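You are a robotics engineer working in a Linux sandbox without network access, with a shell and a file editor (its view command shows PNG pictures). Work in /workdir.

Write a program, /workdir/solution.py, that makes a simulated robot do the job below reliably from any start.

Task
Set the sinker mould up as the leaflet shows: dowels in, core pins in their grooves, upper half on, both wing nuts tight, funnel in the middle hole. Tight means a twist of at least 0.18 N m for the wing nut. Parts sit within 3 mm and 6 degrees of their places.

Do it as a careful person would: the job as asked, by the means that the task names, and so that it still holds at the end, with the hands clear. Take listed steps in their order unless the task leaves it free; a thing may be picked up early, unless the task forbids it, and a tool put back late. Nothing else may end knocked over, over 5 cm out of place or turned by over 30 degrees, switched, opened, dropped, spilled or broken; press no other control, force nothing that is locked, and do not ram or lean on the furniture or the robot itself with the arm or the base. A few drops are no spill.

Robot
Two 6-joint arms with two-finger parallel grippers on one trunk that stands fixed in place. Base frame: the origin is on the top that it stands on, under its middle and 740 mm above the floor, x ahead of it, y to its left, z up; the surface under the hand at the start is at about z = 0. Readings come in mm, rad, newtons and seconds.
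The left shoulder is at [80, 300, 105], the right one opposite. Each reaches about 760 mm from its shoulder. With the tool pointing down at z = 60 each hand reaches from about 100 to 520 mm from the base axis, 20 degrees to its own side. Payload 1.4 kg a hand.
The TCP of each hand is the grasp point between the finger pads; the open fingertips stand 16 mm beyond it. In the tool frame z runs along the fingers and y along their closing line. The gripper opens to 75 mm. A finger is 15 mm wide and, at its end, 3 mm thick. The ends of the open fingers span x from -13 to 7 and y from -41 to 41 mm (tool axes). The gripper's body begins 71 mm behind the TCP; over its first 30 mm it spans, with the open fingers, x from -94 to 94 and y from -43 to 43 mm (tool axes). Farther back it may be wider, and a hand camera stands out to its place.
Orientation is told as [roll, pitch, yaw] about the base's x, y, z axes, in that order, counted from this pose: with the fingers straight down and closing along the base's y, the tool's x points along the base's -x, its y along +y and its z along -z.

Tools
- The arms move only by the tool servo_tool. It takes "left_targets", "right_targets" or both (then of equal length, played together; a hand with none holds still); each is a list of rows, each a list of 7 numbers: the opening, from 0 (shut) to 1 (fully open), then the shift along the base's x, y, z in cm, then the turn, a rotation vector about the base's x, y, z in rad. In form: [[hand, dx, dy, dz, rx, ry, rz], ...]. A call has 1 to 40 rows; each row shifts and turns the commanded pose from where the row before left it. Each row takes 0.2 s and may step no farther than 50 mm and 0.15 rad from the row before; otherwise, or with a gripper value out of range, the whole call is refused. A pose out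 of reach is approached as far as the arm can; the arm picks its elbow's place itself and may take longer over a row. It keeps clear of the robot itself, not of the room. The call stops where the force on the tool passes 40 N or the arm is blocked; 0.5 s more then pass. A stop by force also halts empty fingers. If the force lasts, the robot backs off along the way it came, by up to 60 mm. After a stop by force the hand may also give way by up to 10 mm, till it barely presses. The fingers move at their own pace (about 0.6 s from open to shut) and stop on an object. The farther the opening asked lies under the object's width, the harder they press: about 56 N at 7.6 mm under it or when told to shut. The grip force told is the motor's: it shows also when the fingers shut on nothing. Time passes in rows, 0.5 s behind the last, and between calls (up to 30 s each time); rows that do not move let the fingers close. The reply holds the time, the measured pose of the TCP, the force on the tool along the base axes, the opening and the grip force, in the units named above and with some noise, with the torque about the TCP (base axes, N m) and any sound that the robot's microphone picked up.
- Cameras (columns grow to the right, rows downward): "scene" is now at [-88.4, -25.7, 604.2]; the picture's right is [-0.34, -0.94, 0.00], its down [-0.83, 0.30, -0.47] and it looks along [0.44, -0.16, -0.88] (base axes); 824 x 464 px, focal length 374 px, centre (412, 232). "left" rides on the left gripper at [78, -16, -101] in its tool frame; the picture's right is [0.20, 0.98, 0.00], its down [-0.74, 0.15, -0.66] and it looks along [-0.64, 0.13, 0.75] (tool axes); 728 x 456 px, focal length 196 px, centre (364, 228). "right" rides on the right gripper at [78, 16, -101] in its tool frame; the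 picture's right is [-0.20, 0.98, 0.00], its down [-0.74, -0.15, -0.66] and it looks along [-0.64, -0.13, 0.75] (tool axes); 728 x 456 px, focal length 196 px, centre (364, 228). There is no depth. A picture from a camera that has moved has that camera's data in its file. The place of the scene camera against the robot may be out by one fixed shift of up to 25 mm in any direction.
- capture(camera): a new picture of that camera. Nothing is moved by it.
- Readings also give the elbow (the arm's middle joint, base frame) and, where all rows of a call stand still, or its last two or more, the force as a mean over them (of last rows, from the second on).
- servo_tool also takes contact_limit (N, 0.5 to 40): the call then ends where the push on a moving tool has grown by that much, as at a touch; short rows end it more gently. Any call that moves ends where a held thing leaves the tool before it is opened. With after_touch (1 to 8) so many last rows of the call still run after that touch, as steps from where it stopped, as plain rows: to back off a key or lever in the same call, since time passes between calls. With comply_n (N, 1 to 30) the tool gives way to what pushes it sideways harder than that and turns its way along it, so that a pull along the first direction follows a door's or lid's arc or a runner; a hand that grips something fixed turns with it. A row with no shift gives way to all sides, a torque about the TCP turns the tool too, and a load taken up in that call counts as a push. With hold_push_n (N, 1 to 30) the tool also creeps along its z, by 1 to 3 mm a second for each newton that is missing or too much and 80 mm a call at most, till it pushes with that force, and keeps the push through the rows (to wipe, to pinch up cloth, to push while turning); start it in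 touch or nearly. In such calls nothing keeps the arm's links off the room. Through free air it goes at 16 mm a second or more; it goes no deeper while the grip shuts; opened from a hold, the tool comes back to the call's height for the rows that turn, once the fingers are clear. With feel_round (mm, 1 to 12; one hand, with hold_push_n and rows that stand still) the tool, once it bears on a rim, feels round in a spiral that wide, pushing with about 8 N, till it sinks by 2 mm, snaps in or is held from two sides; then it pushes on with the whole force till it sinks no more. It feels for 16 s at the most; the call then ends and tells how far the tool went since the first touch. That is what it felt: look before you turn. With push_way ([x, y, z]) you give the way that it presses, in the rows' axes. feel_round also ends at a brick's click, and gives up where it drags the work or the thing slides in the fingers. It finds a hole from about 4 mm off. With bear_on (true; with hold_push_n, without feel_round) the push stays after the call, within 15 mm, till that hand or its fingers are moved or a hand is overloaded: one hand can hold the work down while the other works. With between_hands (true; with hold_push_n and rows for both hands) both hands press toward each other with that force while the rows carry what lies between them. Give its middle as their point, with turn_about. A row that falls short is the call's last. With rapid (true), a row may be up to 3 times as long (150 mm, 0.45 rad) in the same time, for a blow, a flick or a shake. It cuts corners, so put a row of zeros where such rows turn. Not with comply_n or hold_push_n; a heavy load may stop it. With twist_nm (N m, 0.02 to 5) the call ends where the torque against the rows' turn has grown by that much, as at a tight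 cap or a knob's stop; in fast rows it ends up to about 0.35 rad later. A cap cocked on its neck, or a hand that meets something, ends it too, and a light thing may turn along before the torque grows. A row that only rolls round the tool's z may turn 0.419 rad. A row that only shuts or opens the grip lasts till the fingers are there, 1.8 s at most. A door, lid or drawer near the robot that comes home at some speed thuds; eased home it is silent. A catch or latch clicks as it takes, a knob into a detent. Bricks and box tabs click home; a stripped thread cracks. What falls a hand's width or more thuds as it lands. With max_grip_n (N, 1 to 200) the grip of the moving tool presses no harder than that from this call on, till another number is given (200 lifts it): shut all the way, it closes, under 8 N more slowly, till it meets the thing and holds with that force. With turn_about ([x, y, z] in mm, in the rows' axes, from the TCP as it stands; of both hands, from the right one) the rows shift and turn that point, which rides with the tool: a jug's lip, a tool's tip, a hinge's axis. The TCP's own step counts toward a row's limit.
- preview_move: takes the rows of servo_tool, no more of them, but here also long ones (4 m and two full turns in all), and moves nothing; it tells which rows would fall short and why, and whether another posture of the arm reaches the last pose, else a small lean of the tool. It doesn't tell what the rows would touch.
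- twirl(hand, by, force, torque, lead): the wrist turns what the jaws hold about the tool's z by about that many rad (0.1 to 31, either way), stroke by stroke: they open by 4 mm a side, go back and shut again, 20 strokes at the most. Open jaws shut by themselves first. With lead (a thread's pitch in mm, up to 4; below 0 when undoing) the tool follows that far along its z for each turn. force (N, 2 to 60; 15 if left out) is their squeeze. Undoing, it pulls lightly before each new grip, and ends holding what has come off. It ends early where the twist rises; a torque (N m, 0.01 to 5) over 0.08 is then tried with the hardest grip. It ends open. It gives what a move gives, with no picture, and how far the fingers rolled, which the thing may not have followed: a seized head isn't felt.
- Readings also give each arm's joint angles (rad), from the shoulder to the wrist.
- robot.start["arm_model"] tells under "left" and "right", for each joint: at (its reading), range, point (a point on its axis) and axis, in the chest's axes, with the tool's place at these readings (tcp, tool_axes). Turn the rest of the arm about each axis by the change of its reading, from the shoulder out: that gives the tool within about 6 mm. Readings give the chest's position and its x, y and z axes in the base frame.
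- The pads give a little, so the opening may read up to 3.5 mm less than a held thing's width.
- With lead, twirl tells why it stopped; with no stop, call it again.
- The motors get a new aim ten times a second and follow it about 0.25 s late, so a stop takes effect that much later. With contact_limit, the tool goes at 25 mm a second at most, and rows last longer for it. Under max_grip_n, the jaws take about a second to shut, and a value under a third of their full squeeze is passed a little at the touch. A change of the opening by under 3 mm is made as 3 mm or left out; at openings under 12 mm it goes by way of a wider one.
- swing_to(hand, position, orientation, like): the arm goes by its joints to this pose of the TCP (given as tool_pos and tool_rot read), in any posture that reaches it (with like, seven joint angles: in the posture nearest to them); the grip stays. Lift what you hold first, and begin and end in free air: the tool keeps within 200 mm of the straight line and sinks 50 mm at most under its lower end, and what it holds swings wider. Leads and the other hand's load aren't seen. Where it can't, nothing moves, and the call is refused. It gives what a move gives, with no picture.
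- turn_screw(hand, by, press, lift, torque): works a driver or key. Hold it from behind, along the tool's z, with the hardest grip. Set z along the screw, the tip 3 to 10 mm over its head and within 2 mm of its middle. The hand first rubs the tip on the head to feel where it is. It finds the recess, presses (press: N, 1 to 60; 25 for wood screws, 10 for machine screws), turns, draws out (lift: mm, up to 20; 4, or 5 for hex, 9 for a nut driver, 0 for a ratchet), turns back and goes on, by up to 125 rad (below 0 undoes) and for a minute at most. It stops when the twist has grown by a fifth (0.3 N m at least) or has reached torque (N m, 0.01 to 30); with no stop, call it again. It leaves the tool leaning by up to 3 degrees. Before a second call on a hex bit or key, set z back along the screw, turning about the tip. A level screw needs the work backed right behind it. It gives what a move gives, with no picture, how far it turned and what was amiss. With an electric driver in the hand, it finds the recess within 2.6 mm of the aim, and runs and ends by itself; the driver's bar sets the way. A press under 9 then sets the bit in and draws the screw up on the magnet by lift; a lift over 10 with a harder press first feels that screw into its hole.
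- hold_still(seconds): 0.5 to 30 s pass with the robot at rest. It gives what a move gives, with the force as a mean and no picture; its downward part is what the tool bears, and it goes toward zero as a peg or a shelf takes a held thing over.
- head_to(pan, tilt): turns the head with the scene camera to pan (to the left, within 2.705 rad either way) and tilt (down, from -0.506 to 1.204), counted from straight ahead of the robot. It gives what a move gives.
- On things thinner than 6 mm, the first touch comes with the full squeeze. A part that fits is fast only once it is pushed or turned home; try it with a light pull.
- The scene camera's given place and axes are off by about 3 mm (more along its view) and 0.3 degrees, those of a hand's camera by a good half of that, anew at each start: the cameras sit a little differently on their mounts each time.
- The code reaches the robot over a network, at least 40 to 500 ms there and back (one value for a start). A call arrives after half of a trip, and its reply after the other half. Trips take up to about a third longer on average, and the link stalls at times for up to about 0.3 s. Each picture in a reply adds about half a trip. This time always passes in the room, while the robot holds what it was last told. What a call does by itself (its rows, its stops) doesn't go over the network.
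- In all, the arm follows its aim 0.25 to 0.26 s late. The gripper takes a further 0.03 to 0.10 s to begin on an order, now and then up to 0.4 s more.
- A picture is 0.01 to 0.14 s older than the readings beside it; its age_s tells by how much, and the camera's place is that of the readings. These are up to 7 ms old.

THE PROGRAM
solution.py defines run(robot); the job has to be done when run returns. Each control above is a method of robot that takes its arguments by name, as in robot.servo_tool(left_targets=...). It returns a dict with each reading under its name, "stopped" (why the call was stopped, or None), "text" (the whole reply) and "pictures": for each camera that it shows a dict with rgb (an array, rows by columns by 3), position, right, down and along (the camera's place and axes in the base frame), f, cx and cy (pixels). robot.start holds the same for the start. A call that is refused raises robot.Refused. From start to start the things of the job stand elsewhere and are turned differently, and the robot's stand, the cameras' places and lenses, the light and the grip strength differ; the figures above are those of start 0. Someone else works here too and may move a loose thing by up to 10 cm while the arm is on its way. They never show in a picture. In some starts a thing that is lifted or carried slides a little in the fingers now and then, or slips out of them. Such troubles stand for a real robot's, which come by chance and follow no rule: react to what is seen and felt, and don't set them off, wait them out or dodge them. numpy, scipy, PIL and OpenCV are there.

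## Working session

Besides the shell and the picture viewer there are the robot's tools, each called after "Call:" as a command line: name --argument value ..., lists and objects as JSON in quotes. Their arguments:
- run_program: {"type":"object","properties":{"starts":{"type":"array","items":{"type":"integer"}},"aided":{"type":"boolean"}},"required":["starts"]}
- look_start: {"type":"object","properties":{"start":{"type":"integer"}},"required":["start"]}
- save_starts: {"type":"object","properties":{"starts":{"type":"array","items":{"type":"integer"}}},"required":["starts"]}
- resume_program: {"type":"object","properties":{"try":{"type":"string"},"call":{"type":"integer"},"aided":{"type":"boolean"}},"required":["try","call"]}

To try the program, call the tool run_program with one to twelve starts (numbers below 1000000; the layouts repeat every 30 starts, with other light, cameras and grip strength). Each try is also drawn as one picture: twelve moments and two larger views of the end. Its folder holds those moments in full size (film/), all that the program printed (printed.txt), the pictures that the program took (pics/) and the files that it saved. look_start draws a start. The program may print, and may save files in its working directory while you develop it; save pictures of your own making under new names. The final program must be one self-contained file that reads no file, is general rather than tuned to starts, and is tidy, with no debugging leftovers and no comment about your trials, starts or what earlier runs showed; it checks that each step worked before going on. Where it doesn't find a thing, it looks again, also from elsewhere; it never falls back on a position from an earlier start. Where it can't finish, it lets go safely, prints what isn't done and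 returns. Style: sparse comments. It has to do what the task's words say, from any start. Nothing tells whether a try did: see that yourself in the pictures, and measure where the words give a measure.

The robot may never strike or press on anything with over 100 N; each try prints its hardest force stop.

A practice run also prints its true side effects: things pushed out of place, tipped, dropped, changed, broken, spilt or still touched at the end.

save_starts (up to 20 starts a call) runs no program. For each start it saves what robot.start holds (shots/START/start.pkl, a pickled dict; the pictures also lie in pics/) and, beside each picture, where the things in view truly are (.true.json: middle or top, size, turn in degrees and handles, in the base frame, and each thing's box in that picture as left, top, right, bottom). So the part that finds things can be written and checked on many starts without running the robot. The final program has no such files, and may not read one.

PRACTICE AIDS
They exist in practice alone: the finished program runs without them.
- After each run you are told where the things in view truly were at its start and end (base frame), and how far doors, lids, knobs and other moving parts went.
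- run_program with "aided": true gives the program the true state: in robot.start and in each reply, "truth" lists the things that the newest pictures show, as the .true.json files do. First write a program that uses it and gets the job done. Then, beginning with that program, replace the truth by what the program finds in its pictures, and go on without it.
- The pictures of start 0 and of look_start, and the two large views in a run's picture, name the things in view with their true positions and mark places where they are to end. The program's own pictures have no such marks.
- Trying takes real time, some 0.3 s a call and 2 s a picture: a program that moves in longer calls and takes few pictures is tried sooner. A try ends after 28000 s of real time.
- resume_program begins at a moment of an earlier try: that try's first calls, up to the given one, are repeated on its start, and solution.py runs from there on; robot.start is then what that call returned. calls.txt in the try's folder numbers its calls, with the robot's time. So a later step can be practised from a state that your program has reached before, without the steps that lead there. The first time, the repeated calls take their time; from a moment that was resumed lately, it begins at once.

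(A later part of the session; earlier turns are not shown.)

```bash
cd /workdir && cat src/f_hand.py src/g_bench.py
```

```text
# ---------------------------------------------------------------- the arms

class Hand:
    """One arm. Poses are true poses in the board's frame; the hand camera keeps the readings honest."""

    SIGMA = np.r_[15, 15, 5, 0.02, 0.02, 0.03, [0.04] * 6, [0.005] * 6, 0.003, 0.003, 0.015, 0.03]

    def __init__(self, robot, side, base):
        self.robot, self.side, self.base = robot, side, base
        start = robot.start
        chest = pose(Rotation.from_matrix(np.array(start['chest axes']).T).as_matrix(), start['chest position'])
        self.chain = Chain(start['arm_model'][side], chest)
        self.take(start)
        self.opening, self.gains, self.parked = 1.0, np.ones(3), False
        self.told_mount = inv(self.read) @ camera_pose(start['pictures'][side])
        self.mount = self.told_mount
        self.errors, self.sightings = np.zeros(22), []
        self.fix, self.fix_q = np.zeros(6), self.q
        self.frame = base

    def take(self, reply):
        self.reply = reply
        R = Rotation.from_euler('xyz', reply[self.side + '_tool_rot']).as_matrix() @ DOWN
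        self.read = pose(R, reply[self.side + '_tool_pos'])
        self.q = self.chain.ik(self.read)
        self.gap = reply[self.side + '_finger_gap']
        self.force = np.array(reply.get(self.side + '_mean force', reply[self.side + '_contact_force']))
        self.torque = np.array(reply[self.side + '_torque'])

    # ---- from readings to the true pose

    def error_terms(self, q):
        """How each joint's error depends on the unknowns: offset, scale and sag."""
        upper, fore, tip = q[1], q[1] + q[2] - 0.24, q[1] + q[2] + q[3] - np.pi / 2
        hand = np.cos(tip) * np.sin(q[4])
        sag = np.zeros((6, 4))
        sag[1:5] = np.diag([5 * np.sin(upper) + 4 * np.sin(fore), 4 * np.sin(fore), hand + 0.5 * np.sin(tip),
                            np.sin(tip) * np.cos(q[4])])
        return np.c_[np.eye(6), np.diag(q - (0.5, 0.4, 1.5, 1.2, 1.57, 0)), sag]

    def model(self, q):
        return self.frame @ self.chain.fk(q + self.error_terms(q) @ self.errors[6:])

    def local_fix(self, q):
        return self.fix * np.exp(-np.sum((q - self.fix_q) ** 2) / 0.5)

    def pose_at(self, q):
        return nudged(self.model(q), self.local_fix(q))

    @property
    def T(self):
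        return self.pose_at(self.q)

    def solve(self, T):
        """Joint readings that put the tool truly at T."""
        q = self.rough(T)
        for _ in range(3):
            q = self.chain.ik(inv(self.frame) @ nudged(T, -self.local_fix(q))) - self.error_terms(q) @ self.errors[6:]
        return q

    def rough(self, T):
        """The same to a few millimetres, for many poses at once."""
        return self.chain.ik(inv(self.frame) @ T) - self.errors[6:12]

    def rough_pose(self, q):
        return self.frame @ self.chain.fk(q + self.errors[6:12])

    def margin(self, T):
        return self.chain.margin(self.rough(T))

    def learn(self, q, T, info, loaded):
        """Take in a sighting of the true tool pose, known with the given information."""
        spread = np.linalg.inv(info + np.diag([1e-3] * 3 + [10] * 3))
        loose = np.diag([0.5] * 3 + [0.0025] * 3) ** 2
        if not loaded:
            self.sightings = self.sightings[-45:] + [(q, T, np.linalg.inv(spread + loose))]
            for _ in range(3):
                H, g = np.diag(self.SIGMA ** -2.0), -self.errors / self.SIGMA ** 2
                for qk, Tk, W in self.sightings:
                    terms, M = self.error_terms(qk), self.model(qk)
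                    arm = np.kron(np.eye(2), self.frame[:3, :3]) @ self.chain.jacobian(qk + terms @ self.errors[6:])
                    foot = np.eye(6)
                    foot[:3, 3:] = np.cross(np.eye(3), M[:3, 3] - self.foot()).T
                    J, r = np.c_[foot, arm @ terms], gap_to(M, Tk)
                    W = W / (1 + r @ W @ r / 30) if len(self.sightings) > 4 else W
                    H, g = H + J.T @ W @ J, g + J.T @ W @ r
                self.errors = self.errors + np.linalg.solve(H, g)
                self.frame = nudged(pose(p=self.foot()), self.errors[:6]) @ pose(p=-self.foot()) @ self.base
        loose = loose * (50 if loaded else 4)
        self.fix, self.fix_q = loose @ np.linalg.solve(loose + spread, gap_to(self.model(q), T)), q

    def foot(self):
        return apply(self.base, self.chain.point[0])

    def outline(self):
        """Convex pieces that enclose the arm, for leaving it out of the head's pictures."""
        links = self.chain.links(self.q)
        joints = [apply(self.base @ L, p) for L, p in zip(links, [*self.chain.point[:4], self.chain.wrist])]
        joints = [joints[0] * (1, 1, 0), *joints[1:], apply(self.T, (-44, 0, -100))]
        ball = lathe((38, -38), (54, 0), (38, 38), n=10)
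        cloud = apply(self.T, hand_cloud(self.gap))
        return [np.vstack([a + ball, b + ball]) for a, b in zip(joints, joints[1:])] + [cloud]

    def find_mount(self, pictures):
        """Place the camera on the hand by the outline of the open fingers."""
        found = []
        for picture, gap in pictures:
            view = View(picture, self.told_mount)
            good, seen, _ = register(view, finger_edges(gap), (), (2.5, 0.002), (8, 5, 3, 2, 1.5))
            if good > 0.6 * seen:
                found.append(gap_to(self.told_mount, view.T))
        if found:
            self.mount = nudged(self.told_mount, np.median(found, axis=0))

    def look(self, marks, cover=(), loaded=False):
        """Take a picture and place it against the board's edges; cover lists what the hand carries."""
        edges, boxes, mat = marks
        view = View(self.robot.capture(camera=self.side)['pictures'][self.side], self.T @ self.mount)
        view.hide_hand(self.T, self.gap)
        bare, guess = view.hidden.copy(), view.T
        for piece in cover:
            view.fill(view.hidden, apply(self.T, piece))
        view.hidden = cv2.dilate(view.hidden, np.ones((3, 3), np.uint8))
        good, seen, H = register(view, edges, boxes, (4, 0.02), (6, 4, 2.5, 1.5))
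        if len(self.sightings) < 3 or good < 0.5 * seen:
            first, view.T = (view.T, good, seen, H), guess
            good, seen, H = search(view, edges, boxes, *((18, 0.05) if not self.sightings else (5, 0.025)))
            if first[1] >= good:
                view.T, good, seen, H = first
        view.fit = good, seen
        view.placed = good >= 25 and good >= 0.4 * seen
        if view.placed:
            T = view.T @ inv(self.mount)
            lever = np.eye(6)
            lever[:3, 3:] = np.cross(np.eye(3), view.T[:3, 3] - T[:3, 3]).T
            self.learn(self.q, T, lever.T @ H @ lever, loaded)
        view.T, view.tool = self.T @ self.mount, self.T
        self.gains = view.balance(mat[~blocked(view.T[:3, 3], mat, boxes)], self.gains)
        view.hidden = bare
        return view

    # ---- moving

    def send(self, steps, **options):
        rows = [[float(x) for x in (self.opening, *(e[:3] / 10), *e[3:])] for e in steps]
        for k in range(0, len(rows), 40):
            try:
                self.take(self.robot.servo_tool(**{self.side + '_targets': rows[k:k + 40]}, **options))
            except self.robot.Refused as refusal:
                raise Trouble('a move was refused: %s' % refusal)
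            if self.reply['stopped']:
                return False
        return True

    def follow(self, path, pace=30.0, turn=0.13, rest=0, **options):
        """Move through joint readings, by straight lines in joint space."""
        steps, last = [], self.chain.fk(self.q)
        for a, b in zip([self.q] + path[:-1], path):
            n = 1
            while True:
                poses = np.array([last, *self.chain.fk(np.linspace(a, b, n + 1)[1:])])
                leg = gap_to(poses[:-1], poses[1:])
                excess = max(norm(leg[:, :3]).max() / pace, norm(leg[:, 3:]).max() / turn)
                if excess <= 1:
                    break
                n = max(n + 1, int(n * excess))
            steps, last = steps + list(leg), poses[-1]
        return self.send(steps + [np.zeros(6)] * rest, **options)

    def through(self, poses, **options):
        path = [self.solve(T) for T in poses]
        if self.chain.margin(np.array(path)).min() < -0.1:
            raise NoWay('a move leaves the reach of the %s arm' % self.side)
        return self.follow(path, 45.0, 0.148, **options)

    def straight(self, T, pace=12.0, **options):
        e = gap_to(self.T, T)
        n = int(max(norm(e[:3]) / pace, norm(e[3:]) / 0.1)) + 1
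        return self.through([nudged(self.T, e * (i + 1) / n) for i in range(n)], **options)

    def glide(self, T, way, run=9.0, across=0.8, rounds=2):
        """Come to T along a way in short steps, which keeps the slack in the joints on one side."""
        for _ in range(rounds):
            self.straight(shifted(T, -run * way))
            for left in (0.6 * run, 0.3 * run, 0):
                e = gap_to(self.T, shifted(T, -left * way))
                self.straight(nudged(self.T, 0.75 * e + 0.25 * np.r_[e[:3] @ way * way, 0, 0, 0]))
            miss = T[:3, 3] - self.T[:3, 3]
            if norm(miss - miss @ way * way) < across:
                break

    def sink(self, depth, **options):
        """Go straight down, without correcting anything."""
        n = int(abs(depth) / 3) + 1
        return self.send([np.r_[-depth / n * self.frame[2, :3], 0, 0, 0]] * n + [np.zeros(6)] * 2, **options)

    def grip(self, gap, force=None):
        self.opening = float(np.clip(gap / 75, 0, 1))
        self.send([np.zeros(6)] * 2, **({'max_grip_n': force} if force else {}))


# ---------------------------------------------------------------- the bench: what stands where, and moving about it

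class Bench:
    def __init__(self, robot):
        self.robot, self.parts, self.leaflet = robot, [], None
        self.fixed_edges, self.fixed_boxes = board_edges(), [solid for solid, _ in fixtures()]
        self.gains = np.ones(3)
        self.base = self.find_board()
        self.hands = [Hand(robot, side, self.base) for side in ('right', 'left')]

    # ---- the board and the leaflet, from the head

    def find_board(self):
        """The robot's base frame as seen from the board."""
        for aim in (None, (0, 1.0), (-0.4, 0.9), (0.4, 0.9)):
            if aim:
                self.robot.head_to(pan=aim[0], tilt=aim[1])
            picture = self.robot.capture(camera='scene')['pictures']['scene']
            view = View(picture, camera_pose(picture))
            cells = grid(np.arange(-100, 800, 4), np.arange(-700, 700, 4), [BOARD_TOP])
            colour = sample(view.rgb, view.project(cells).reshape(225, -1, 2)) + 1
            r, g, b = np.moveaxis(colour, -1, 0)
            red = (r * b > 1.12 * g * g) & (r > 1.4 * g) & view.shows(cells).reshape(225, -1)
            _, labels, stats, _ = cv2.connectedComponentsWithStats(cv2.morphologyEx(
                red.astype(np.uint8), cv2.MORPH_OPEN, np.ones((3, 3), np.uint8)))
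            if len(stats) < 2:
                continue
            patch = cells[labels.ravel() == 1 + stats[1:, cv2.CC_STAT_AREA].argmax(), :2]
            centre, _, angle = cv2.minAreaRect(patch.astype(np.float32))
            guess = inv(pose(about(Z, wrap(np.radians(angle), np.pi / 2)), (*centre, 0)))
            view.T = guess @ view.T
            good, seen, _ = search(view, self.fixed_edges + mould_edges(), self.fixed_boxes, 15, 0.015, 0.96)
            if good > max(300, 0.6 * seen):
                found = view.T @ inv(camera_pose(picture))
                yaw = np.arctan2(found[1, 0], found[0, 0])
                middle = apply(inv(found), (0, 0, 0))
                self.head_fix = found
                return inv(pose(about(Z, -yaw), (middle[0], middle[1], 0)))
        raise Trouble('the casting board is not in sight')

    def overview(self):
        picture = self.robot.capture(camera='scene')['pictures']['scene']
        view = View(picture, self.head_fix @ camera_pose(picture))
        for hand in self.hands:
            for piece in hand.outline():
                view.fill(view.hidden, piece)
        edges, boxes, mat = self.marks()
        register(view, edges, boxes, (3, 0.005), (3, 2, 1.5))
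        self.gains = view.balance(mat[~blocked(view.T[:3, 3], mat, boxes)], self.gains)
        return view

    def find_leaflet(self, view):
        """Fit the sheet's lower edge and corners: pale inside, table outside."""
        r, g, b = np.moveaxis(view.rgb, -1, 0)
        pale = ((b > 0.72 * r) & (g > 110)).astype(np.float32)
        across = np.linspace(-200, 200, 15)
        inside = [(3, y, 5) for y in across] + [(0.72 * z, s * 205, z) for s in (1, -1) for z in (8, 20, 32, 44)]
        outside = [(-6, y, 0) for y in across] + [(0.72 * z, s * 217, z) for s in (1, -1) for z in (8, 20, 32, 44)]
        tries = grid(np.arange(150, 330, 3), np.arange(-250, 251, 5), degrees(-10, 10, 1))
        T, score = pose(about(Z, tries[:, 2]), tries * (1, 1, 0)), 0
        for points, sign in ((inside, 1), (outside, -1)):
            uv = np.clip(view.project(apply(T, points)), 0, view.size - 1).astype(int)
            score = score + sign * pale[uv[..., 1], uv[..., 0]].mean(1)
        best = tries[score > score.max() - 0.02].mean(0)
        self.leaflet = pose(about(Z, best[2]), best * (1, 1, 0)) if score.max() > 0.4 else None

    # ---- the model of the bench

    def every(self, kind):
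        return [part for part in self.parts if part.kind is kind]

    def boxes(self, without=()):
        boxes = list(self.fixed_boxes)
        for part in self.parts:
            if part not in without and part.T is not None:
                low, high = part.kind.points.min(0), part.kind.points.max(0)
                boxes.append(box(*np.c_[low, high].ravel(), part.T))
        return boxes

    def marks(self):
        """The edges that place a picture, the boxes that may hide them, and spots of bare mat."""
        edges, boxes = self.fixed_edges + mould_edges(), self.boxes()
        for part in self.every(UPPER):
            if part.done:
                edges += upper_edges().moved(part.T)
        return edges, boxes, grid(np.arange(-135, 136, 10), np.arange(-250, 251, 10), [BOARD_TOP])

    def solids(self, without=()):
        """Everything known as convex pieces: its points, its colour and, if it can hide a part, its box."""
        solids = [(corners(solid), *(('grey', None) if sort == 'stud' else (sort, solid))) for solid, sort in fixtures()]
        solids += [(lathe((2.5, STUD_TOP - 1), (2.5, STUD_TOP)) + (x, y, 0), 'brass', None) for x, y in STUDS]
        for part in self.parts:
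            if part not in without and part.T is not None:
                for k, piece in enumerate(part.kind.pieces):
                    colour = ('blue', 'brass', 'grey')[k] if part.kind is PIN else part.kind.colour
                    solids.append((apply(part.T, piece), colour, box(*np.c_[piece.min(0), piece.max(0)].ravel(), part.T)))
        for hand in self.hands:
            foot = hand.foot() * (1, 1, 0)
            solids += [(foot + lathe((58, 0), (58, 150)), 'dark', None),
                       (foot + grid((-45, 45), (-105, 105), (0, 12)), 'dark', None)]
        return solids + [(apply(self.base, lathe((r, 0), (r, z))), 'dark', None) for r, z in ((65, 60), (45, 400))]

    def relief(self, without=()):
        return Relief([points for points, _, _ in self.solids(without)], self.leaflet)

    def backdrop(self, without=()):
        sheet = [(0.73 * z + x, y, z) for x in (-3, 60) for y in (-215, 215) for z in (0, 255)]
        return self.solids(without) + ([] if self.leaflet is None else [(apply(self.leaflet, sheet), 'grey', None)])

    # ---- free moves

    def route(self, hand, goal, relief, cloud):
        """Joint readings that lead to the goal with room to spare, or None."""
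        start = hand.q
        ends = hand.rough_pose(np.array([start, goal]))
        radii = (2, 7, 16)
        end_room = relief.headroom(ends, cloud, radii)[:, None] - 1.5

        def free(path):
            q = np.vstack([np.linspace(a, b, int(np.abs(b - a).max() / 0.02) + 2)
                           for a, b in zip([start] + path, path)])
            T = hand.rough_pose(q)
            away = norm(T[:, None, :3, 3] - ends[:, :3, 3]) + 100 * norm(T[:, None, :3, 0] - ends[:, :3, 0])
            need = np.where(away < 4 * vec(*radii)[:, None, None], end_room + 0.1 * away,
                            np.maximum(end_room + 0.3 * away, 3))
            return np.all(relief.headroom(T, cloud, radii) > np.minimum(need.min(-1), 14))

        def raised(q, T, height):
            for lean in (0, 0.15, 0.3, 0.5, 0.8):
                inward = unit((hand.foot() - T[:3, 3]) * (1, 1, 0))
                over = hand.rough(nudged(T, np.r_[height * Z, lean * np.cross(Z, inward)]))
                if hand.chain.margin(over) > 0.03 and np.abs(over - q).max() < 1.3:
                    return over
            return q - (0, height / 350, 0, 0, 0, 0)

        if free([goal]):
            return [goal]
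        for top in (60, 90, 115, 140, 170, 210):
            path = [raised(q, T, top - T[2, 3]) for q, T in zip((start, goal), ends) if T[2, 3] < top] + [goal]
            if free(path):
                return path
        chance = np.random.default_rng(0)
        for _ in range(300):
            top = chance.uniform(40, 200)
            a, b = (raised(q, T, max(top - T[2, 3], 0)) for q, T in zip((start, goal), ends))
            between = a + (b - a) * chance.uniform(0, 1, 6) + chance.normal((0, -0.3, 0, 0, 0, 0), 0.25)
            if hand.chain.margin(between) > 0.05 and free([a, between, b, goal]):
                return [a, between, b, goal]
        return None

    def travel(self, hand, T, without=(), load=()):
        """Take the hand to T through free air, after putting the other one out of the way."""
        other = self.hands[hand is self.hands[0]]
        if not other.parked:
            self.park(other)
        self.move(hand, hand.solve(T), without, load)
        hand.parked = False

    def move(self, hand, goal, without=(), load=()):
        cloud = np.vstack([hand_cloud(max(hand.gap, 75 * hand.opening)), *load])
        path = self.route(hand, goal, self.relief(without), cloud)
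        if path is None:
            raise NoWay('no free way for the %s hand' % hand.side)
        if not hand.follow(path):
            raise Trouble('the %s hand was stopped: %s' % (hand.side, hand.reply['stopped']))

    def park(self, hand):
        foot = hand.chain.point[0]
        side = np.sign(foot[1])
        spot = foot * (1, 1, 0) + about(Z, side * 1.0) @ (280, 0, 160)
        self.move(hand, hand.chain.ik(hand_pose(spot, side * 1.0, -0.3)))
        hand.parked = True

    def viewpoint(self, hand, point, distance, heading=None, earlier=()):
        """A free tool pose with the point in plain view, or None. Without a heading: aslant, unlike earlier views."""
        tries = grid(circle(24), degrees(-45, 15, 15), (-15, 15, 50), (distance, distance + 20, distance + 45))
        T = hand_pose(point, tries[:, 0], tries[:, 1]) @ pose(p=-np.c_[tries[:, 2], 0 * tries[:, 0], tries[:, 3]])
        q, eye = hand.rough(T), apply(T, hand.mount[:3, 3])
        cost = abs(tries[:, 1]) + (tries[:, 3] - distance) / 60
        if heading is None:
            way = unit(eye - point)
            cost += 0.2 * np.abs(q - hand.q).max(1) + 3 * abs(np.arcsin(way[:, 2]) - 1.03)
            for view in earlier:
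                cost += 3 * ramp(np.arccos(np.minimum(way @ unit(view.T[:3, 3] - point), 1)), 0.95, 0)
        else:
            cost += abs(tries[:, 1]) + abs(wrap(tries[:, 0] - heading)) - tries[:, 2] / 100
        others = [solid for solid in self.boxes() if np.any(abs(apply(inv(solid[0]), point)) > solid[1])]
        cost += 3 * blocked(point + 3 * Z, eye, others)
        ok = (hand.chain.margin(q) > 0.08) & (self.relief().headroom(T, hand_cloud(75), [16])[0] > 12)
        return T[np.where(ok, cost, np.inf).argmin()] if ok.any() else None

    def look(self, hand, cover=(), loaded=False):
        return hand.look(self.marks(), cover, loaded)
```

```bash
cd /workdir && cat src/h_plan.py src/i_eyes.py
```

```text
# ---------------------------------------------------------------- choosing hands, grips and places to regrip

BACK_OFF, PLAY, FARE = 34.0, 3.0, 4.0
MOULD_SPOTS = [vec(MOULD_X, y, UPPER_TOP) for y in (-32, 32)]


def backed(T, distance=BACK_OFF):
    return T @ pose(p=(0, 0, -distance))


class Station:
    """Where a part is taken or put: its possible poses there, a cost for each, and how far it rises clear."""

    def __init__(self, kind, poses, lift, costs=0.0, rest=None, grips=None, side=None):
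        poses = np.reshape(poses, (-1, 4, 4))
        self.poses = (poses[:, None] @ kind.alike).reshape(-1, 4, 4)
        self.costs = np.repeat(np.broadcast_to(costs, len(poses)), len(kind.alike))
        self.kind, self.lift, self.rest = kind, lift, poses[0] if rest is None else rest
        self.grips, self.side = np.ones(len(kind.grips), bool) if grips is None else grips, side
        self.final, self.upright = False, 0


def stance_costs(hand, T, width, lift, relief):
    """How awkward it is for the hand to stand at each of these poses with the part; inf where it can't."""
    cost = np.full(len(T), np.inf)
    extremes = grid((7, -7), (-width / 2, width / 2), [14]), grid((-94, 97), (-29, 29), (-62, -97))[[0, 2, 5, 7]]
    k = np.flatnonzero(T[:, 2, 2] < -0.4)
    k = k[relief.headroom(T[k], np.vstack(extremes), [0])[0] > 0.8]
    if not len(k):
        return cost
    margin = np.min([hand.margin(S) for S in (T[k], backed(T[k]), shifted(T[k], lift * Z))], 0)
    k, margin = k[margin > 0.04], margin[margin > 0.04]
    cloud = hand_cloud(width + 2 * PLAY)
    room = relief.headroom(T[k], cloud, (2, 4, 7, 11))
    keep = room[0] > 0.8
    k, margin, room = k[keep], margin[keep], room[:, keep]
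    on_way = np.minimum(*(relief.headroom(S, cloud[::2], [4])[0] for S in (backed(T[k]), backed(T[k], BACK_OFF / 2))))
    cost[k] = (3 * ramp(margin, 0.3, 0.04) ** 2 + 1.5 * np.arccos(np.minimum(-T[k, 2, 2], 1)) ** 2
               + 0.5 * ramp(room[0], 3.5, 0.8) + vec(1.5, 0.6, 0.3) @ (room[1:] < 0.8) + 3 * (on_way < 2)
               + ramp(norm(T[k, :2, 3] - hand.foot()[:2]), 380, 560) + 0.25 * ramp(np.sum(unit(T[k, :2, 3]) * -T[k, :2, 0], 1), -0.3, 1))
    return cost


def station_costs(hand, station, relief, wanted=True):
    """For each grip, its least cost at the station and the pose of the part that goes with it."""
    kind = station.kind
    costs, poses = np.full(len(kind.grips), np.inf), np.zeros((len(kind.grips), 4, 4))
    wanted = wanted & (station.side in (None, hand.side))
    for width in np.unique(kind.widths[station.grips & wanted]):
        g = np.flatnonzero(station.grips & wanted & (kind.widths == width))
        T = (station.poses[None] @ kind.grips[g, None]).reshape(-1, 4, 4)
        table = stance_costs(hand, T, width, station.lift, relief) + station.upright * (1 + T[:, 2, 2])
        table = table.reshape(len(g), -1) + station.costs
        costs[g], poses[g] = table.min(1), station.poses[table.argmin(1)]
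    return costs, poses


def free_spots(hands, relief, kind, count=7):
    """Level places with room round them, well within reach and spread out; those for both arms come first."""
    P = grid(np.arange(-210, 131, 10), np.arange(-340, 341, 10), [0])
    P[:, 2] = relief.height(P)
    ring = P[:, None] + lathe((kind.radius - 2, 0), (0, 0), n=10)
    level = np.all(abs(relief.height(ring, 11) - P[:, 2:]) < 0.5, 1) & np.all(abs(relief.height(ring) - P[:, 2:]) < 0.5, 1)
    P = P[level & (P[:, 2] < BOARD_TOP + 1)]
    reach = np.array([norm((P - hand.foot())[:, :2]) for hand in hands])
    around = P[:, None] + lathe((50, 0), (80, 0), (110, 0), n=12)
    merit = np.sum(ramp(reach, 450, 380) * ramp(reach, 190, 260), 0) + 0.3 * (P[:, 2] > 1)
    merit -= np.mean(np.minimum(relief.height(around, 16) - P[:, 2:], 70).clip(0), 1) / 25 + norm(P[:, :2]) / 1000
    spots = []
    while len(spots) < count and len(P):
        spots.append(P[merit.argmax()])
        merit = merit - 1.2 * ramp(norm(P - spots[-1]), 170, 30)
    return spots


def stopovers(hands, relief, kind):
    """Stations where the part may be set down and taken anew. A wing nut rights itself if let go a little aslant."""
    out = []
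    spots = free_spots(hands, relief, kind, 6 if kind is NUT else 4)
    if kind is NUT:
        spots += [spot for spot in MOULD_SPOTS if abs(relief.height(spot, 16) - spot[2]) < 2]
    for spot in spots:
        for rest in kind.rests[:2]:
            upright = abs(rest[2, 2]) > 0.99
            slants = degrees(-20, 20, 10) if kind is NUT and upright else [0]
            for yaw in circle(12)[:1 if kind.round and upright else 6 if upright else 12]:
                T = shifted(pose(about(Z, yaw)) @ rest, spot)
                poses = [grounded(kind, T @ pose(about(X, a)), relief) for a in slants]
                out.append((Station(kind, poses, 20, 2.5 * np.abs(slants) + (kind is FUNNEL) * upright, T),
                            Station(kind, T, 20)))
    return out


class Move:
    """One hand takes a part from one pose with one grip and puts it in another at a station."""

    def __init__(self, cost, hand, g, start, end, station, lift):
        self.cost, self.hand, self.start, self.end, self.station, self.lift = cost, hand, start, end, station, lift
        self.grip, self.width = station.kind.grips[g], station.kind.widths[g]


def prospects(hands, relief, goal):
    """The stopovers, each with the cost of going on from there to the goal."""
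    kind, nodes = goal.kind, stopovers(hands, relief, goal.kind)
    ahead = np.array([station_costs(hand, goal, relief)[0] for hand in hands])
    for depth in range(3):
        onward = np.array([np.min([station_costs(hand, regrip, relief, np.isfinite(a))[0] + a + kind.costs + FARE
                                   for hand, a in zip(hands, ahead)]) for _, regrip in nodes])
        for k in np.argsort(onward)[:30 * (depth < 2)]:
            ahead = np.minimum(ahead, [station_costs(hand, nodes[k][0], relief)[0] + onward[k] for hand in hands])
    return [(put, cost) for (put, _), cost in zip(nodes, onward) if np.isfinite(cost)]


def cheapest(hands, relief, start, ends, shunned):
    """The cheapest move to one of the (station, further cost) pairs, or None. shunned lists tool poses that failed."""
    kind, best = start.kind, None
    for hand in hands:
        taking, starts = station_costs(hand, start, relief)
        for T in shunned:
            taking += 2.5 * (norm((starts @ kind.grips - T)[:, :3, :3].reshape(-1, 9)) < 0.4)
        for station, further in ends if np.isfinite(taking).any() else ():
            putting, poses = station_costs(hand, station, relief, np.isfinite(taking))
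            costs = taking + putting + kind.costs + FARE + further + norm((poses - starts)[:, :3, 3]) / 300
            g = costs.argmin()
            if costs[g] < (best.cost if best else np.inf):
                best = Move(costs[g], hand, g, starts[g], poses[g], station, start.lift)
    return best


def plan(hands, relief, T, goal, shunned):
    """The first move on the cheapest way from pose T to the goal station, or None."""
    start = Station(goal.kind, levelled(goal.kind, T, relief), 40 if goal.kind is UPPER else 20)
    move = cheapest(hands, relief, start, [(goal, 0)], shunned)
    if move and move.cost < 2 * FARE + 1.5:
        return move
    stops = prospects(hands, relief, goal)
    move = cheapest(hands, relief, start, [(goal, 0)] + stops, shunned)
    failures = sum(norm((S - T)[:3, 3]) < 35 for S in shunned)
    if goal.kind is not UPPER and stops and (move is None or failures > 1):
        return fetch(hands, relief, goal.kind, T, stops, shunned) or move
    return move


def pinched(kind, T):
    """A stand-in for the kind whose grips are all the ways to pinch it from above as it lies at T."""
    P, holds = np.vstack([skin(piece, 1.3) for piece in kind.pieces]) @ T[:3, :3].T, []
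    xs, zs = np.arange(-20, 21, 2.0), np.arange(-20, 5, 2.0)
    places = grid(xs, [0], zs)
    for R in hand_pose((0, 0, 0), *grid(circle(24), degrees(-30, 30, 30)).T)[:, :3, :3]:
        Q = np.float32(P @ R)
        x, z = Q[:, 0] - np.float32(xs[:, None, None]), Q[:, 2] - np.float32(zs[:, None])
        between = (z < 15) & (x < FINGER_FRONT) & (x > np.interp(-z, -FINGER[:, 0], FINGER[:, 2]))
        reach = np.array([np.where(between, s * Q[:, 1], -50).max(-1) for s in (1, -1)])
        touch = [between & (s * Q[:, 1] > side[..., None] - 0.5) for s, side in zip((1, -1), reach)]
        a, b = (np.float32(t) @ Q / np.maximum(t.sum(-1), 1)[..., None] for t in touch)
        skew = norm((a - b)[..., ::2]) / np.maximum(reach.sum(0), 1)
        near = np.ones((3, 3), np.uint8)
        most, least = (np.array([f(side, near) for side in reach]) for f in (cv2.dilate, cv2.erode))
        cost = 25 * cv2.dilate(skew, near) ** 2 + (reach - least).max(0) ** 2 / 2 + norm((a + b)[..., ::2]) / 20
        for k in np.flatnonzero((cost < 6) & (least.sum(0) > 2.5) & (most.sum(0) < 60)):
            high, low = most.reshape(2, -1)[:, k]
            grip = pose(T[:3, :3].T @ R) @ pose(p=places[k] + (high - low) / 2 * Y)
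            holds.append((grip, 2 * np.ceil((high + low) / 2), cost.flat[k]))
    other = copy.copy(kind)
    other.grips, other.widths, other.costs = (np.array(column) for column in zip(*holds))
    other.alike = np.eye(4)[None]
    return other


def fetch(hands, relief, kind, T, stops, shunned):
    """A move that only brings the part out to a stopover, as it lies."""
    poses, costs = [], []
    for station, onward in stops:
        M = (station.rest @ kind.alike @ inv(T))[:, :3, :3]
        turns = about(Z, np.arctan2(M[:, 1, 0] - M[:, 0, 1], M[:, 0, 0] + M[:, 1, 1]))
        unlike = norm((M - turns).reshape(-1, 9))
        if station.rest[2, 3] < MOULD_TOP:
            S = pose(turns[unlike.argmin()] @ T[:3, :3], station.rest[:3, 3])
            poses.append(shifted(grounded(kind, S, relief), 3 * Z))
            costs.append(onward + 5 * unlike.min())
    other, best = pinched(kind, T), np.argsort(costs)[:16]
    end = Station(other, np.array(poses)[best], 20, np.array(costs)[best])
    return cheapest(hands, relief, Station(other, T, 20), [(end, 0)], shunned)


def levelled(kind, T, relief):
    """A lying wing nut is gripped as if its wings were level, though it may have rolled a little."""
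    if kind is NUT and abs(T[2, 2]) < 0.25 and abs(T[2, 0]) < 0.5:
        axis = unit(T[:3, 2] * (1, 1, 0))
        flat = pose(np.c_[np.cross(Z, axis), Z, axis], T[:3, 3] * (1, 1, 0) + (relief.height(T[:3, 3]) + 7.8) * Z)
        if abs(flat[2, 3] - T[2, 3]) < 2.5:
            return flat
    return T


def goal_station(kind, T):
    """The station at which a part that belongs at T is let go."""
    if kind is DOWEL:
        station = Station(kind, shifted(T, 3 * Z), 20, rest=T)
    elif kind is NUT:
        square = (kind.grips[:, 2, 2] < -0.999) & (kind.costs == 0)
        station = Station(kind, pose(about(Z, circle(24)[:12]), (*T[:2, 3], STUD_TOP + 10.5)), 12, rest=T, grips=square,
                          side='left' if T[1, 3] > 0 else 'right')
    else:
        station = Station(kind, shifted(T, {PIN: -2 * X, UPPER: -Z, FUNNEL: -Z}[kind]), 40 if kind is UPPER else 20, rest=T)
    station.final, station.upright = True, 5 if kind is PIN else 35
    return station


# ---------------------------------------------------------------- finding the parts and keeping track of them

FIRST_LOOKS = [(-40, -130, 0.6), (-130, -230, 0), (30, -260, 0), (110, -110, 0.6), (-40, 130, -0.6), (90, 130, 0)]
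MORE_LOOKS = [(x, y, turn) for x in (-170, -50, 70, 150) for y in (-340, -230, -120, 0, 120, 230, 340) for turn in (-0.8, 0.8)]


class Lost(Trouble):
    pass


class Missed(Trouble):
    pass


class Gone(Trouble):
    pass


class Eyes:
    def __init__(self, bench):
        self.bench = bench

    def glance(self, point, distance, heading=None, earlier=()):
        """A picture of the point by whichever hand is better placed, or None."""
        bench = self.bench
        for hand in sorted(bench.hands, key=lambda hand: norm(hand.foot() - point) - 80 * (not hand.parked)):
            T = bench.viewpoint(hand, point, distance, heading, earlier)
            if T is not None:
                try:
                    hand.opening = 1.0
                    bench.travel(hand, T)
                except NoWay:
                    continue
                return bench.look(hand)
        return None

    def candidates(self, kind, views):
        """Poses of parts of this kind that are not yet known, best first."""
        solids, relief, found = self.bench.backdrop(), self.bench.relief(), []
        cells = grid(np.arange(-270, 330, 3), np.arange(-450, 450, 3), [0])
        for spot in hot_spots([masked(view, kind, solids) for view in views], kind, relief, cells, len(SEATS[kind]) + 4):
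            centre = spot + (relief.height(spot) + 12) * Z
            near = sorted((view for view in views if view.shows(centre)),
                          key=lambda view: norm(view.T[:3, 3] - centre) / view.f)[:3]
            if near and centre[2] < 110:
                found.append(locate([masked(view, kind, solids, centre) for view in near], kind, spot, relief))
        found = sorted((row for row in found if row[0] > 0.3), key=lambda row: -row[0])
        return [T for k, (_, T) in enumerate(found) if all(norm(T[:3, 3] - S[:3, 3]) > 11 for _, S in found[:k])]

    def clear_views(self, part, views):
        solids = self.bench.backdrop([part])
        return [masked(view, part.kind, solids, part.mark) for view in views]

    def examine(self, part):
        """Look at a part closely from two sides and place it anew. False if it isn't there."""
        part.views, score, spot, likely = [], 0, part.mark, [part.T]
        for _ in range(3):
            view = self.glance(part.mark, 45, None, part.views)
            if view is None or not view.shows(part.mark):
                continue
            part.views.append(view)
            score, T = locate(self.clear_views(part, part.views), part.kind, spot, self.bench.relief([part]), likely)
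            note('examine', part, score, T)
            if score > 0.4:
                spot = apply(T, part.kind.mark)
            if len(part.views) > 1 and not 0.3 < score < 0.68:
                break
        if len(part.views) < 2 or score < part.kind.sure:
            return False
        part.T = T
        return True

    def refresh(self, part, view):
        """Refine a part's pose with one more picture; it must still be where it was."""
        views = self.clear_views(part, part.views[-2:] + [view])
        T = fit(views, part.kind, part.T, (2, 2, 0.5, 0.02, 0.02, 0.1))
        note('refresh', part, agreement(views[-1:], part.kind, T), T)
        if agreement(views[-1:], part.kind, T) < 0.3 or norm(T[:3, 3] - part.place) > 4:
            raise Lost('the %s is not where it was' % part.kind.name)
        part.T = T

    def confirm(self, part, views):
        """Whether the views show the part just where it was last seen."""
        views = self.clear_views(part, views)
        T = fit(views, part.kind, part.T, NEAR)
        note('confirm', part, agreement(views, part.kind, T), T, (T[:3, 3] - part.place).round(1))
        return agreement(views, part.kind, T) > part.kind.sure and norm((T[:3, 3] - part.place) * (1, 1, 0.6)) < 1.2

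    def find_again(self, part):
        self.bench.parts.remove(part)
        if not self.search(part.kind, part.place):
            raise Gone('a %s cannot be found' % part.kind.name)
        self.bench.parts[-1].handled = part.handled

    def adopt(self, kind, views):
        """Add what the views show of the missing parts of a kind, where a close look bears it out."""
        bench = self.bench
        for T in self.candidates(kind, views)[:len(SEATS[kind]) + 2]:
            if len(bench.every(kind)) < len(SEATS[kind]):
                bench.parts.append(Part(kind, T))
                if not self.examine(bench.parts[-1]):
                    bench.parts.pop()
        return len(bench.every(kind)) == len(SEATS[kind])

    def search(self, kind, near=vec(0, -200, 0)):
        """Look round, first near the given place, till all parts of the kind are known."""
        looks = sorted(MORE_LOOKS, key=lambda look: norm(vec(*look[:2]) - near[:2]))
        looks = [(*near[:2], -0.8), (*near[:2], 0.8)] + looks[::2] + looks[1::2]
        for k in range(0, len(looks), 3):
            views = [self.glance(vec(x, y, 0), 125, heading) for x, y, heading in looks[k:k + 3]]
            if self.adopt(kind, [view for view in views if view is not None] + [self.bench.overview()]):
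                return True
        return False

    def survey(self):
        bench = self.bench
        bench.find_leaflet(bench.overview())
        for hand in bench.hands:
            hand.find_mount([(bench.robot.capture(camera=hand.side)['pictures'][hand.side], hand.gap) for _ in range(2)])
        bench.parts = [Part(kind, T) for kind, poses in STORED.items() for T in poses]
        views = [self.glance(vec(x, y, 0), 125, heading) for x, y, heading in FIRST_LOOKS]
        views = [view for view in views if view is not None] + [bench.overview()]
        for kind in (FUNNEL, NUT, DOWEL):
            if not self.adopt(kind, views):
                self.search(kind)
```

```bash
cd /workdir && cat src/j_skill.py src/k_job.py
```

```text
# ---------------------------------------------------------------- handling one part

ENTRY = {DOWEL: 9, UPPER: 33, FUNNEL: 9}
HOPS = np.vstack([0 * Z, 0 * Z, lathe((2.4, 0), n=6)[[0, 3, 1, 4, 2, 5]], 0 * Z, lathe((4.4, 0), n=10)])
TWIST, PITCH = 0.27, 1.25


def squared(kind, held, width):
    """The pose in the hand that a part takes once the flat pads have closed on it."""
    grips = inv(kind.grips[kind.widths == width][:, None]) @ inv(kind.alike)
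    lines = np.unique(grips[..., 1, :].reshape(-1, 4).round(3), axis=0)
    line = lines[(lines[:, :3] @ held[1, :3]).argmax()]
    if kind.round and abs(line[2]) < 0.5:
        line = np.r_[unit(held[1, :3] * (1, 1, 0)), 0]
    turn = swing(held[:3, :3] @ line[:3], Y)
    return pose(turn @ held[:3, :3], vec(held[0, 3], line[3], held[2, 3]))


def easiest_yaw(hand, point):
    """The middle of the range through which the hand can turn above this point."""
    yaws = np.arctan2(*(point - hand.foot())[1::-1]) + degrees(-180, 180, 5)
    free = hand.margin(hand_pose(point + 12 * Z, yaws)) > 0.05
    if free.sum() < 24:
        raise NoWay('the %s hand cannot turn a wing nut here' % hand.side)
    return yaws[free].mean()


def yaw_of(T, near):
    return near + wrap(np.arctan2(-T[0, 1], T[1, 1]) - near)


class Carry:
    """A part on its way in a hand."""

    def __init__(self, eyes, part, move):
        self.eyes, self.bench, self.part, self.move = eyes, eyes.bench, part, move
        self.hand, self.kind, self.held = move.hand, move.station.kind, None

    @property
    def T(self):
        return self.hand.T @ self.held

    def holding(self):
        return self.held is not None and self.hand.gap > max(self.gap - 4, 0.4 * self.gap)

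    def look(self):
        if not self.holding():
            raise Lost('the %s slipped out of the fingers' % self.kind.name)
        view = self.bench.look(self.hand, [apply(self.held, piece) for piece in self.kind.pieces], True)
        mark(self)
        return view

    def play(self, T):
        """The widest opening of the fingers that has room at this pose."""
        relief = self.bench.relief([self.part])
        for play in (9, 7, 5, 4):
            gap = min(self.move.width + 2 * play, 75)
            if relief.headroom(np.array([T, backed(T, 15)]), hand_cloud(gap), [4]).min() > 0.8:
                return gap
        return self.move.width + 2 * PLAY

    def take(self):
        bench, hand, part, move = self.bench, self.hand, self.part, self.move
        relief = bench.relief([part])
        grip = inv(levelled(self.kind, part.T, relief)) @ move.start @ move.grip
        hand.opening = self.play(move.start @ move.grip) / 75
        bench.travel(hand, backed(move.start @ move.grip))
        self.eyes.refresh(part, bench.look(hand))
        part.T = levelled(self.kind, part.T, relief)
        T = part.T @ grip
        hand.straight(backed(T, 22))
        hand.glide(T, T[:3, 2], 15, 1.5, 1)
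        room = relief.headroom(hand.T[None], hand_cloud(hand.gap), [0])[0, 0]
        if room < 6 and self.kind in (NUT, DOWEL) and abs(part.T[2, 2]) < 0.7:
            hand.sink(room + 1.5)
        state('at grip %.1f' % room, hand, T)
        bench.look(hand)
        hand.grip(0, self.kind.force)
        state('shut %d' % move.width, hand, T)
        if abs(hand.gap + 1.5 - move.width) > 3 if self.kind is part.kind else hand.gap < 0.8:
            raise Missed('the fingers closed to %.0f mm on the %s' % (hand.gap, self.kind.name))
        self.held, self.gap = squared(self.kind, inv(hand.T) @ part.T, move.width), hand.gap
        self.look()
        part.T = None
        hand.straight(shifted(hand.T, move.lift * Z))
        self.look()
        note('lifted', part, 0, self.T, self.held[:3, 3])

    def bring(self, T):
        self.bench.travel(self.hand, T @ inv(self.held), load=[apply(self.held, self.kind.cloud)])
        self.look()
        note('brought', self.part, 0, self.T)

    def aligned(self, end):
        """Of the poses that look the same as this one, the one that keeps the hand nearest to the planned pose."""
        options = end @ self.kind.alike
        return options[norm((options @ inv(self.held) - end @ self.move.grip)[:, :3, :3].reshape(-1, 9)).argmin()]

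    def aim(self, T):
        """Come down to T, look, and come down again if that shows the part to be off."""
        for _ in range(2):
            self.hand.glide(T @ inv(self.held), -Z)
            self.look()
            note('hover', self.part, 0, self.T, (self.T - T)[:3, 3].round(1))
            if norm((self.T - T)[:2, 3]) < 0.95:
                return
        self.hand.glide(T @ inv(self.held), -Z)

    def insert(self, end, entry, least=4.5):
        """Lower the part to its end pose; entry is how far above that it meets the rim. If it does, try beside."""
        hand = self.hand
        for k, offset in enumerate(HOPS):
            hover = shifted(end, offset + (entry + 3) * Z)
            self.aim(hover) if k < 2 else hand.glide(hover @ inv(self.held), -Z)
            hand.sink(self.T[2, 3] - end[2, 3] - max(entry - 9, 0))
            state('sunk' + ' AGAIN' * bool(k), hand, end @ inv(self.held))
            if not self.holding():
                raise Lost('the %s slipped out of the fingers' % self.kind.name)
            if self.T[2, 3] - end[2, 3] < entry - least:
                if entry > 9:
                    hand.sink(entry - 9)
                self.look()
                note('in', self.part, 0, self.T)
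                return
            hand.sink(-14)
        raise Trouble('the %s does not go in' % self.kind.name)

    def lay(self, end):
        self.hand.glide(shifted(end, 5 * Z) @ inv(self.held), -Z)
        self.hand.sink(self.T[2, 3] - end[2, 3] + 1)
        state('laid', self.hand, end @ inv(self.held))
        self.look()
        note('laid', self.part, 0, self.T)

    def slide_home(self, x):
        """Push a pin along its groove till the ferrule nears the mould."""
        for _ in range(4):
            if self.T[0, 3] < x:
                self.hand.straight(shifted(self.hand.T, min(x + 1.2 - self.T[0, 3], 3) * X), 1.5)
                note('pushed', self.part, 0, self.T, self.hand.force)

    def start_thread(self, point):
        """Set the nut on its stud and give it the first half turn."""
        middle = easiest_yaw(self.hand, point)

        def nut(yaw, z):
            R = hand_pose((0, 0, 0), yaw)[:3, :3] @ self.held[:3, :3]
            return pose(swing(R[:, 2], Z) @ R, (*point[:2], z))

        self.bring(nut(middle + np.pi / 2, point[2] + 16))
        self.insert(nut(middle + np.pi / 2, point[2] - 9), 9, 3.5)
        z = self.T[2, 3]
        self.hand.through([nut(yaw, z) @ inv(self.held) for yaw in middle + degrees(83, -90, -7.5)], twist_nm=0.2)
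        state('turned', self.hand)

    def put(self):
        kind, final, end = self.kind, self.move.station.final, self.aligned(self.move.end)
        if final and kind is NUT:
            self.start_thread(end[:3, 3])
        elif final and kind in ENTRY:
            self.bring(shifted(end, (ENTRY[kind] + 16) * Z))
            self.insert(end, ENTRY[kind])
        else:
            self.bring(shifted(end, 16 * Z))
            self.lay(end)
            if final:
                self.slide_home(self.move.station.rest[0, 3])
        self.release()

    def release(self):
        hand = self.hand
        self.part.T, self.held = self.T, None
        hand.grip(self.play(hand.T))
        hand.straight(backed(hand.T))

    def give_up(self):
        """Set down what is still held, on a free spot, and draw the hand back."""
        hand, part = self.hand, self.part
        if self.holding():
            part.T = None
            hand.straight(shifted(hand.T, 25 * Z))
            relief, load = self.bench.relief(), apply(self.held, self.kind.cloud)
            turns = about(Z, degrees(-60, 60, 30)) @ self.T[:3, :3]
            ends = np.array([grounded(self.kind, pose(R, spot), relief) for R in turns
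                             for spot in [self.move.start[:3, 3], *free_spots([hand], relief, self.kind)]])
            costs = stance_costs(hand, ends @ inv(self.held), self.move.width, 20, relief)
            end = ends[costs.argmin()]
            self.bring(shifted(end, 16 * Z))
            self.lay(end)
            self.release()
        else:
            if self.held is not None:
                part.T = self.T
            hand.grip(max(self.play(hand.T), hand.gap + 4))
            hand.straight(backed(hand.T, 25))


class Tightening:
    """Runs a wing nut down its stud by half turns, holding it at the wing tips."""

    def __init__(self, eyes, part, seat):
        self.eyes, self.bench, self.part, self.seat = eyes, eyes.bench, part, seat[:3, 3]
        self.hand = self.bench.hands[int(self.seat[1] > 0)]
        self.middle, self.drag = easiest_yaw(self.hand, self.seat), None

    def over(self, yaw):
        return hand_pose((*self.seat[:2], self.part.place[2] + 10.5), yaw)

    def wings(self):
        """The hand's yaw at which the pads meet the wing tips, with a long stroke ahead and the wings leading a little."""
        yaw = np.arctan2(self.part.T[1, 0], self.part.T[0, 0]) + np.pi / 2 + 0.07
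        return self.middle + 0.4 + wrap(yaw - self.middle - 0.4, np.pi)

    def yaw(self):
        return yaw_of(self.hand.T, self.middle)

    def turn_to(self, yaw, **options):
        yaws = np.linspace(self.yaw(), yaw, int(abs(yaw - self.yaw()) / 0.125) + 2)[1:]
        return self.hand.through([self.over(a) for a in yaws], **options)

    def take_hold(self):
        hand, part = self.hand, self.part
        self.turn_to(self.wings())
        views = self.eyes.clear_views(part, [self.bench.look(hand)])
        T = fit(views, NUT, part.T, THREADED)
        note('stroke', part, agreement(views, NUT, T), T, np.degrees(gap_to(part.T, T)[5]).round(1))
        if agreement(views, NUT, T) < 0.4:
            raise Lost('the wing nut is not as expected on its stud')
        part.T = pose(swing(T[:3, 2], Z) @ T[:3, :3], (*self.seat[:2], max(T[2, 3], self.seat[2])))
        self.turn_to(self.wings())
        hand.grip(0, 200)
        if abs(hand.gap - 37.7) > 2.5:
            raise Missed('the fingers closed to %.0f mm on the wing nut' % hand.gap)

    def stroke(self):
        """Turn as far as the wrist goes. True once the nut is tight. The arm's own drag is measured while it runs free."""
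        hand, end, start = self.hand, self.middle - np.pi / 2, self.yaw()
        height, readings, twists = self.part.place[2] - self.seat[2], [], [0.0, 0.0]
        measuring = self.drag is None and height > 3
        if height > 1.5 and not measuring:
            self.turn_to(end, twist_nm=0.15)
        while len(readings) < 40 and self.yaw() > end + 0.12 and hand.gap > 33:
            self.turn_to(max(self.yaw() - (0.2 if twists[-1] < 0.08 else 0.08), end), rest=2)
            readings.append((self.yaw(), hand.torque[2]))
            twists.append(hand.torque[2] - (0.08 if self.drag is None else np.polyval(self.drag, self.yaw())))
            if min(twists[-1], twists[-2] + 0.05) > TWIST:
                break
        if readings: say('twists', np.array([t for _, t in readings]), hand.gap, hand.force)
        tight = max(min(b, a + 0.05) for a, b in zip(twists, twists[1:])) > TWIST - 0.05 * (hand.gap <= 33)
        if measuring and len(readings) > 8 and not tight:
            self.drag = np.polyfit(*zip(*readings), 2)
        turned = start - self.yaw()
        self.part.T = nudged(self.part.T, np.r_[-PITCH * turned / (2 * np.pi) * Z, -turned * Z])
        hand.grip(55)
        return tight

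    def run(self):
        hand = self.hand
        hand.opening = 55 / 75
        self.bench.travel(hand, backed(self.over(self.wings())))
        self.eyes.refresh(self.part, self.bench.look(hand))
        try:
            hand.straight(self.over(self.wings()))
            for _ in range(24):
                self.take_hold()
                if self.stroke():
                    return
            raise Trouble('the wing nut does not get tight')
        finally:
            if hand.gap < 50:
                hand.grip(55)
            hand.straight(backed(hand.T))


# ---------------------------------------------------------------- the job

STEPS = [(kind, seat) for kind in (DOWEL, PIN, UPPER, NUT, FUNNEL) for seat in SEATS[kind]]


def seated(part, seat):
    """Whether a part sits at this seat; a wing nut may still be high on its stud."""
    kind, off = part.kind, part.place - seat[:3, 3]
    options = seat @ kind.alike
    if kind is UPPER:
        turn = norm(rotvec(options @ inv(part.T))).min()
    else:
        turn = np.arccos(np.minimum(options[:, :3, 2] @ part.T[:3, 2], 1)).min()
    if kind is NUT:
        return norm(off[:2]) < 2.5 and off[2] < 12 and turn < 0.2
    return norm(off * (1, 1, 0.7)) < 2.2 and turn < (0.03 if kind is UPPER else 0.085)


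class Job:
    def __init__(self, robot):
        self.bench = Bench(robot)
        self.eyes = Eyes(self.bench)
        self.filled = [None] * len(STEPS)

    def next_part(self, kind, seat, shunned):
        """A loose part of the kind, freshly looked at, and the first move for it; no move if it is at the seat."""
        bench, goal = self.bench, goal_station(kind, seat)
        loose = [part for part in bench.every(kind) if not part.done]
        if not loose and not self.eyes.search(kind):
            raise Gone('a %s cannot be found' % kind.name)
        loose = [part for part in bench.every(kind) if not part.done]
        for part in sorted(loose, key=lambda part: (not part.handled, norm(part.place - seat[:3, 3]))):
            unsure = part.handled or kind is NUT or not part.views
            if unsure and not (self.eyes.examine(part) or part.handled and self.eyes.examine(part)):
                self.eyes.find_again(part)
                raise Lost('the %s was not where it had been' % kind.name)
            if seated(part, seat):
                return part, None
            move = plan(bench.hands, bench.relief([part]), part.T, goal, shunned)
            if move:
                return part, move
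        raise NoWay('no grip reaches the %s' % kind.name)

    def fill(self, kind, seat):
        """Bring a part of this kind to the seat, by as many moves as it takes."""
        shunned, setbacks = [], 0
        for _ in range(20):
            carry = None
            try:
                part, move = self.next_part(kind, seat, shunned)
                part.handled = True
                if move:
                    say('PLAN', kind.name, '%.1f' % move.cost, move.hand.side, move.width, show(move.start @ move.grip), '->', show(move.end @ move.grip), move.station.final)
                    carry = Carry(self.eyes, part, move)
                    carry.take()
                    carry.put()
                    continue
                if kind is NUT and not part.tight:
                    Tightening(self.eyes, part, seat).run()
                    part.tight = True
                    continue
                if kind is NUT and part.place[2] > seat[2, 3] + 2.5:
                    part.tight = False
                    raise Trouble('the wing nut is stuck above its seat')
                part.done = True
                return part
            except Trouble as trouble:
                print('Setback: %s.' % trouble)
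                setbacks += 1
                if carry:
                    shunned.append(move.start @ move.grip)
                    carry.give_up()
                if setbacks > 5 or isinstance(trouble, Gone):
                    raise
        raise Trouble('the %s does not stay in its place' % kind.name)

    def review(self):
        """Look over what is in place and still in sight; what has shifted counts as not done."""
        covered = self.filled[len(SEATS[DOWEL] + SEATS[PIN])] is not None
        views = []
        for _ in range(2):
            views += [view for view in [self.eyes.glance(vec(MOULD_X - 15, 0, MOULD_TOP), 90, None, views)] if view]
        for k, (part, (kind, seat)) in enumerate(zip(self.filled, STEPS)):
            if part and not (covered and kind in (DOWEL, PIN)):
                part.done = self.eyes.confirm(part, views) or (self.eyes.examine(part) and seated(part, seat))
                if not part.done:
                    self.filled[k], part.tight = None, False

    def run(self):
        self.eyes.survey()
        for stage in (len(SEATS[DOWEL] + SEATS[PIN]), len(STEPS)):
            for _ in range(4):
                for k, step in enumerate(STEPS[:stage]):
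                    self.filled[k] = self.filled[k] or self.fill(*step)
                self.review()
                if all(self.filled[:stage]):
                    break
            else:
                raise Trouble('parts keep leaving their places')

    def finish(self):
        for hand in self.bench.hands:
            try:
                hand.grip(75)
                self.bench.park(hand)
            except Trouble as trouble:
                print('The %s hand is not parked: %s.' % (hand.side, trouble))


def run(robot):
    job = None
    try:
        job = Job(robot)
        job.run()
    except Trouble as trouble:
        print('Cannot go on: %s.' % trouble)
    if job:
        job.finish()
    left = [kind.name for k, (kind, _) in enumerate(STEPS) if not (job and job.filled[k])]
    print('Not done: %s.' % ', '.join(left) if left else 'The mould is set up.')
```

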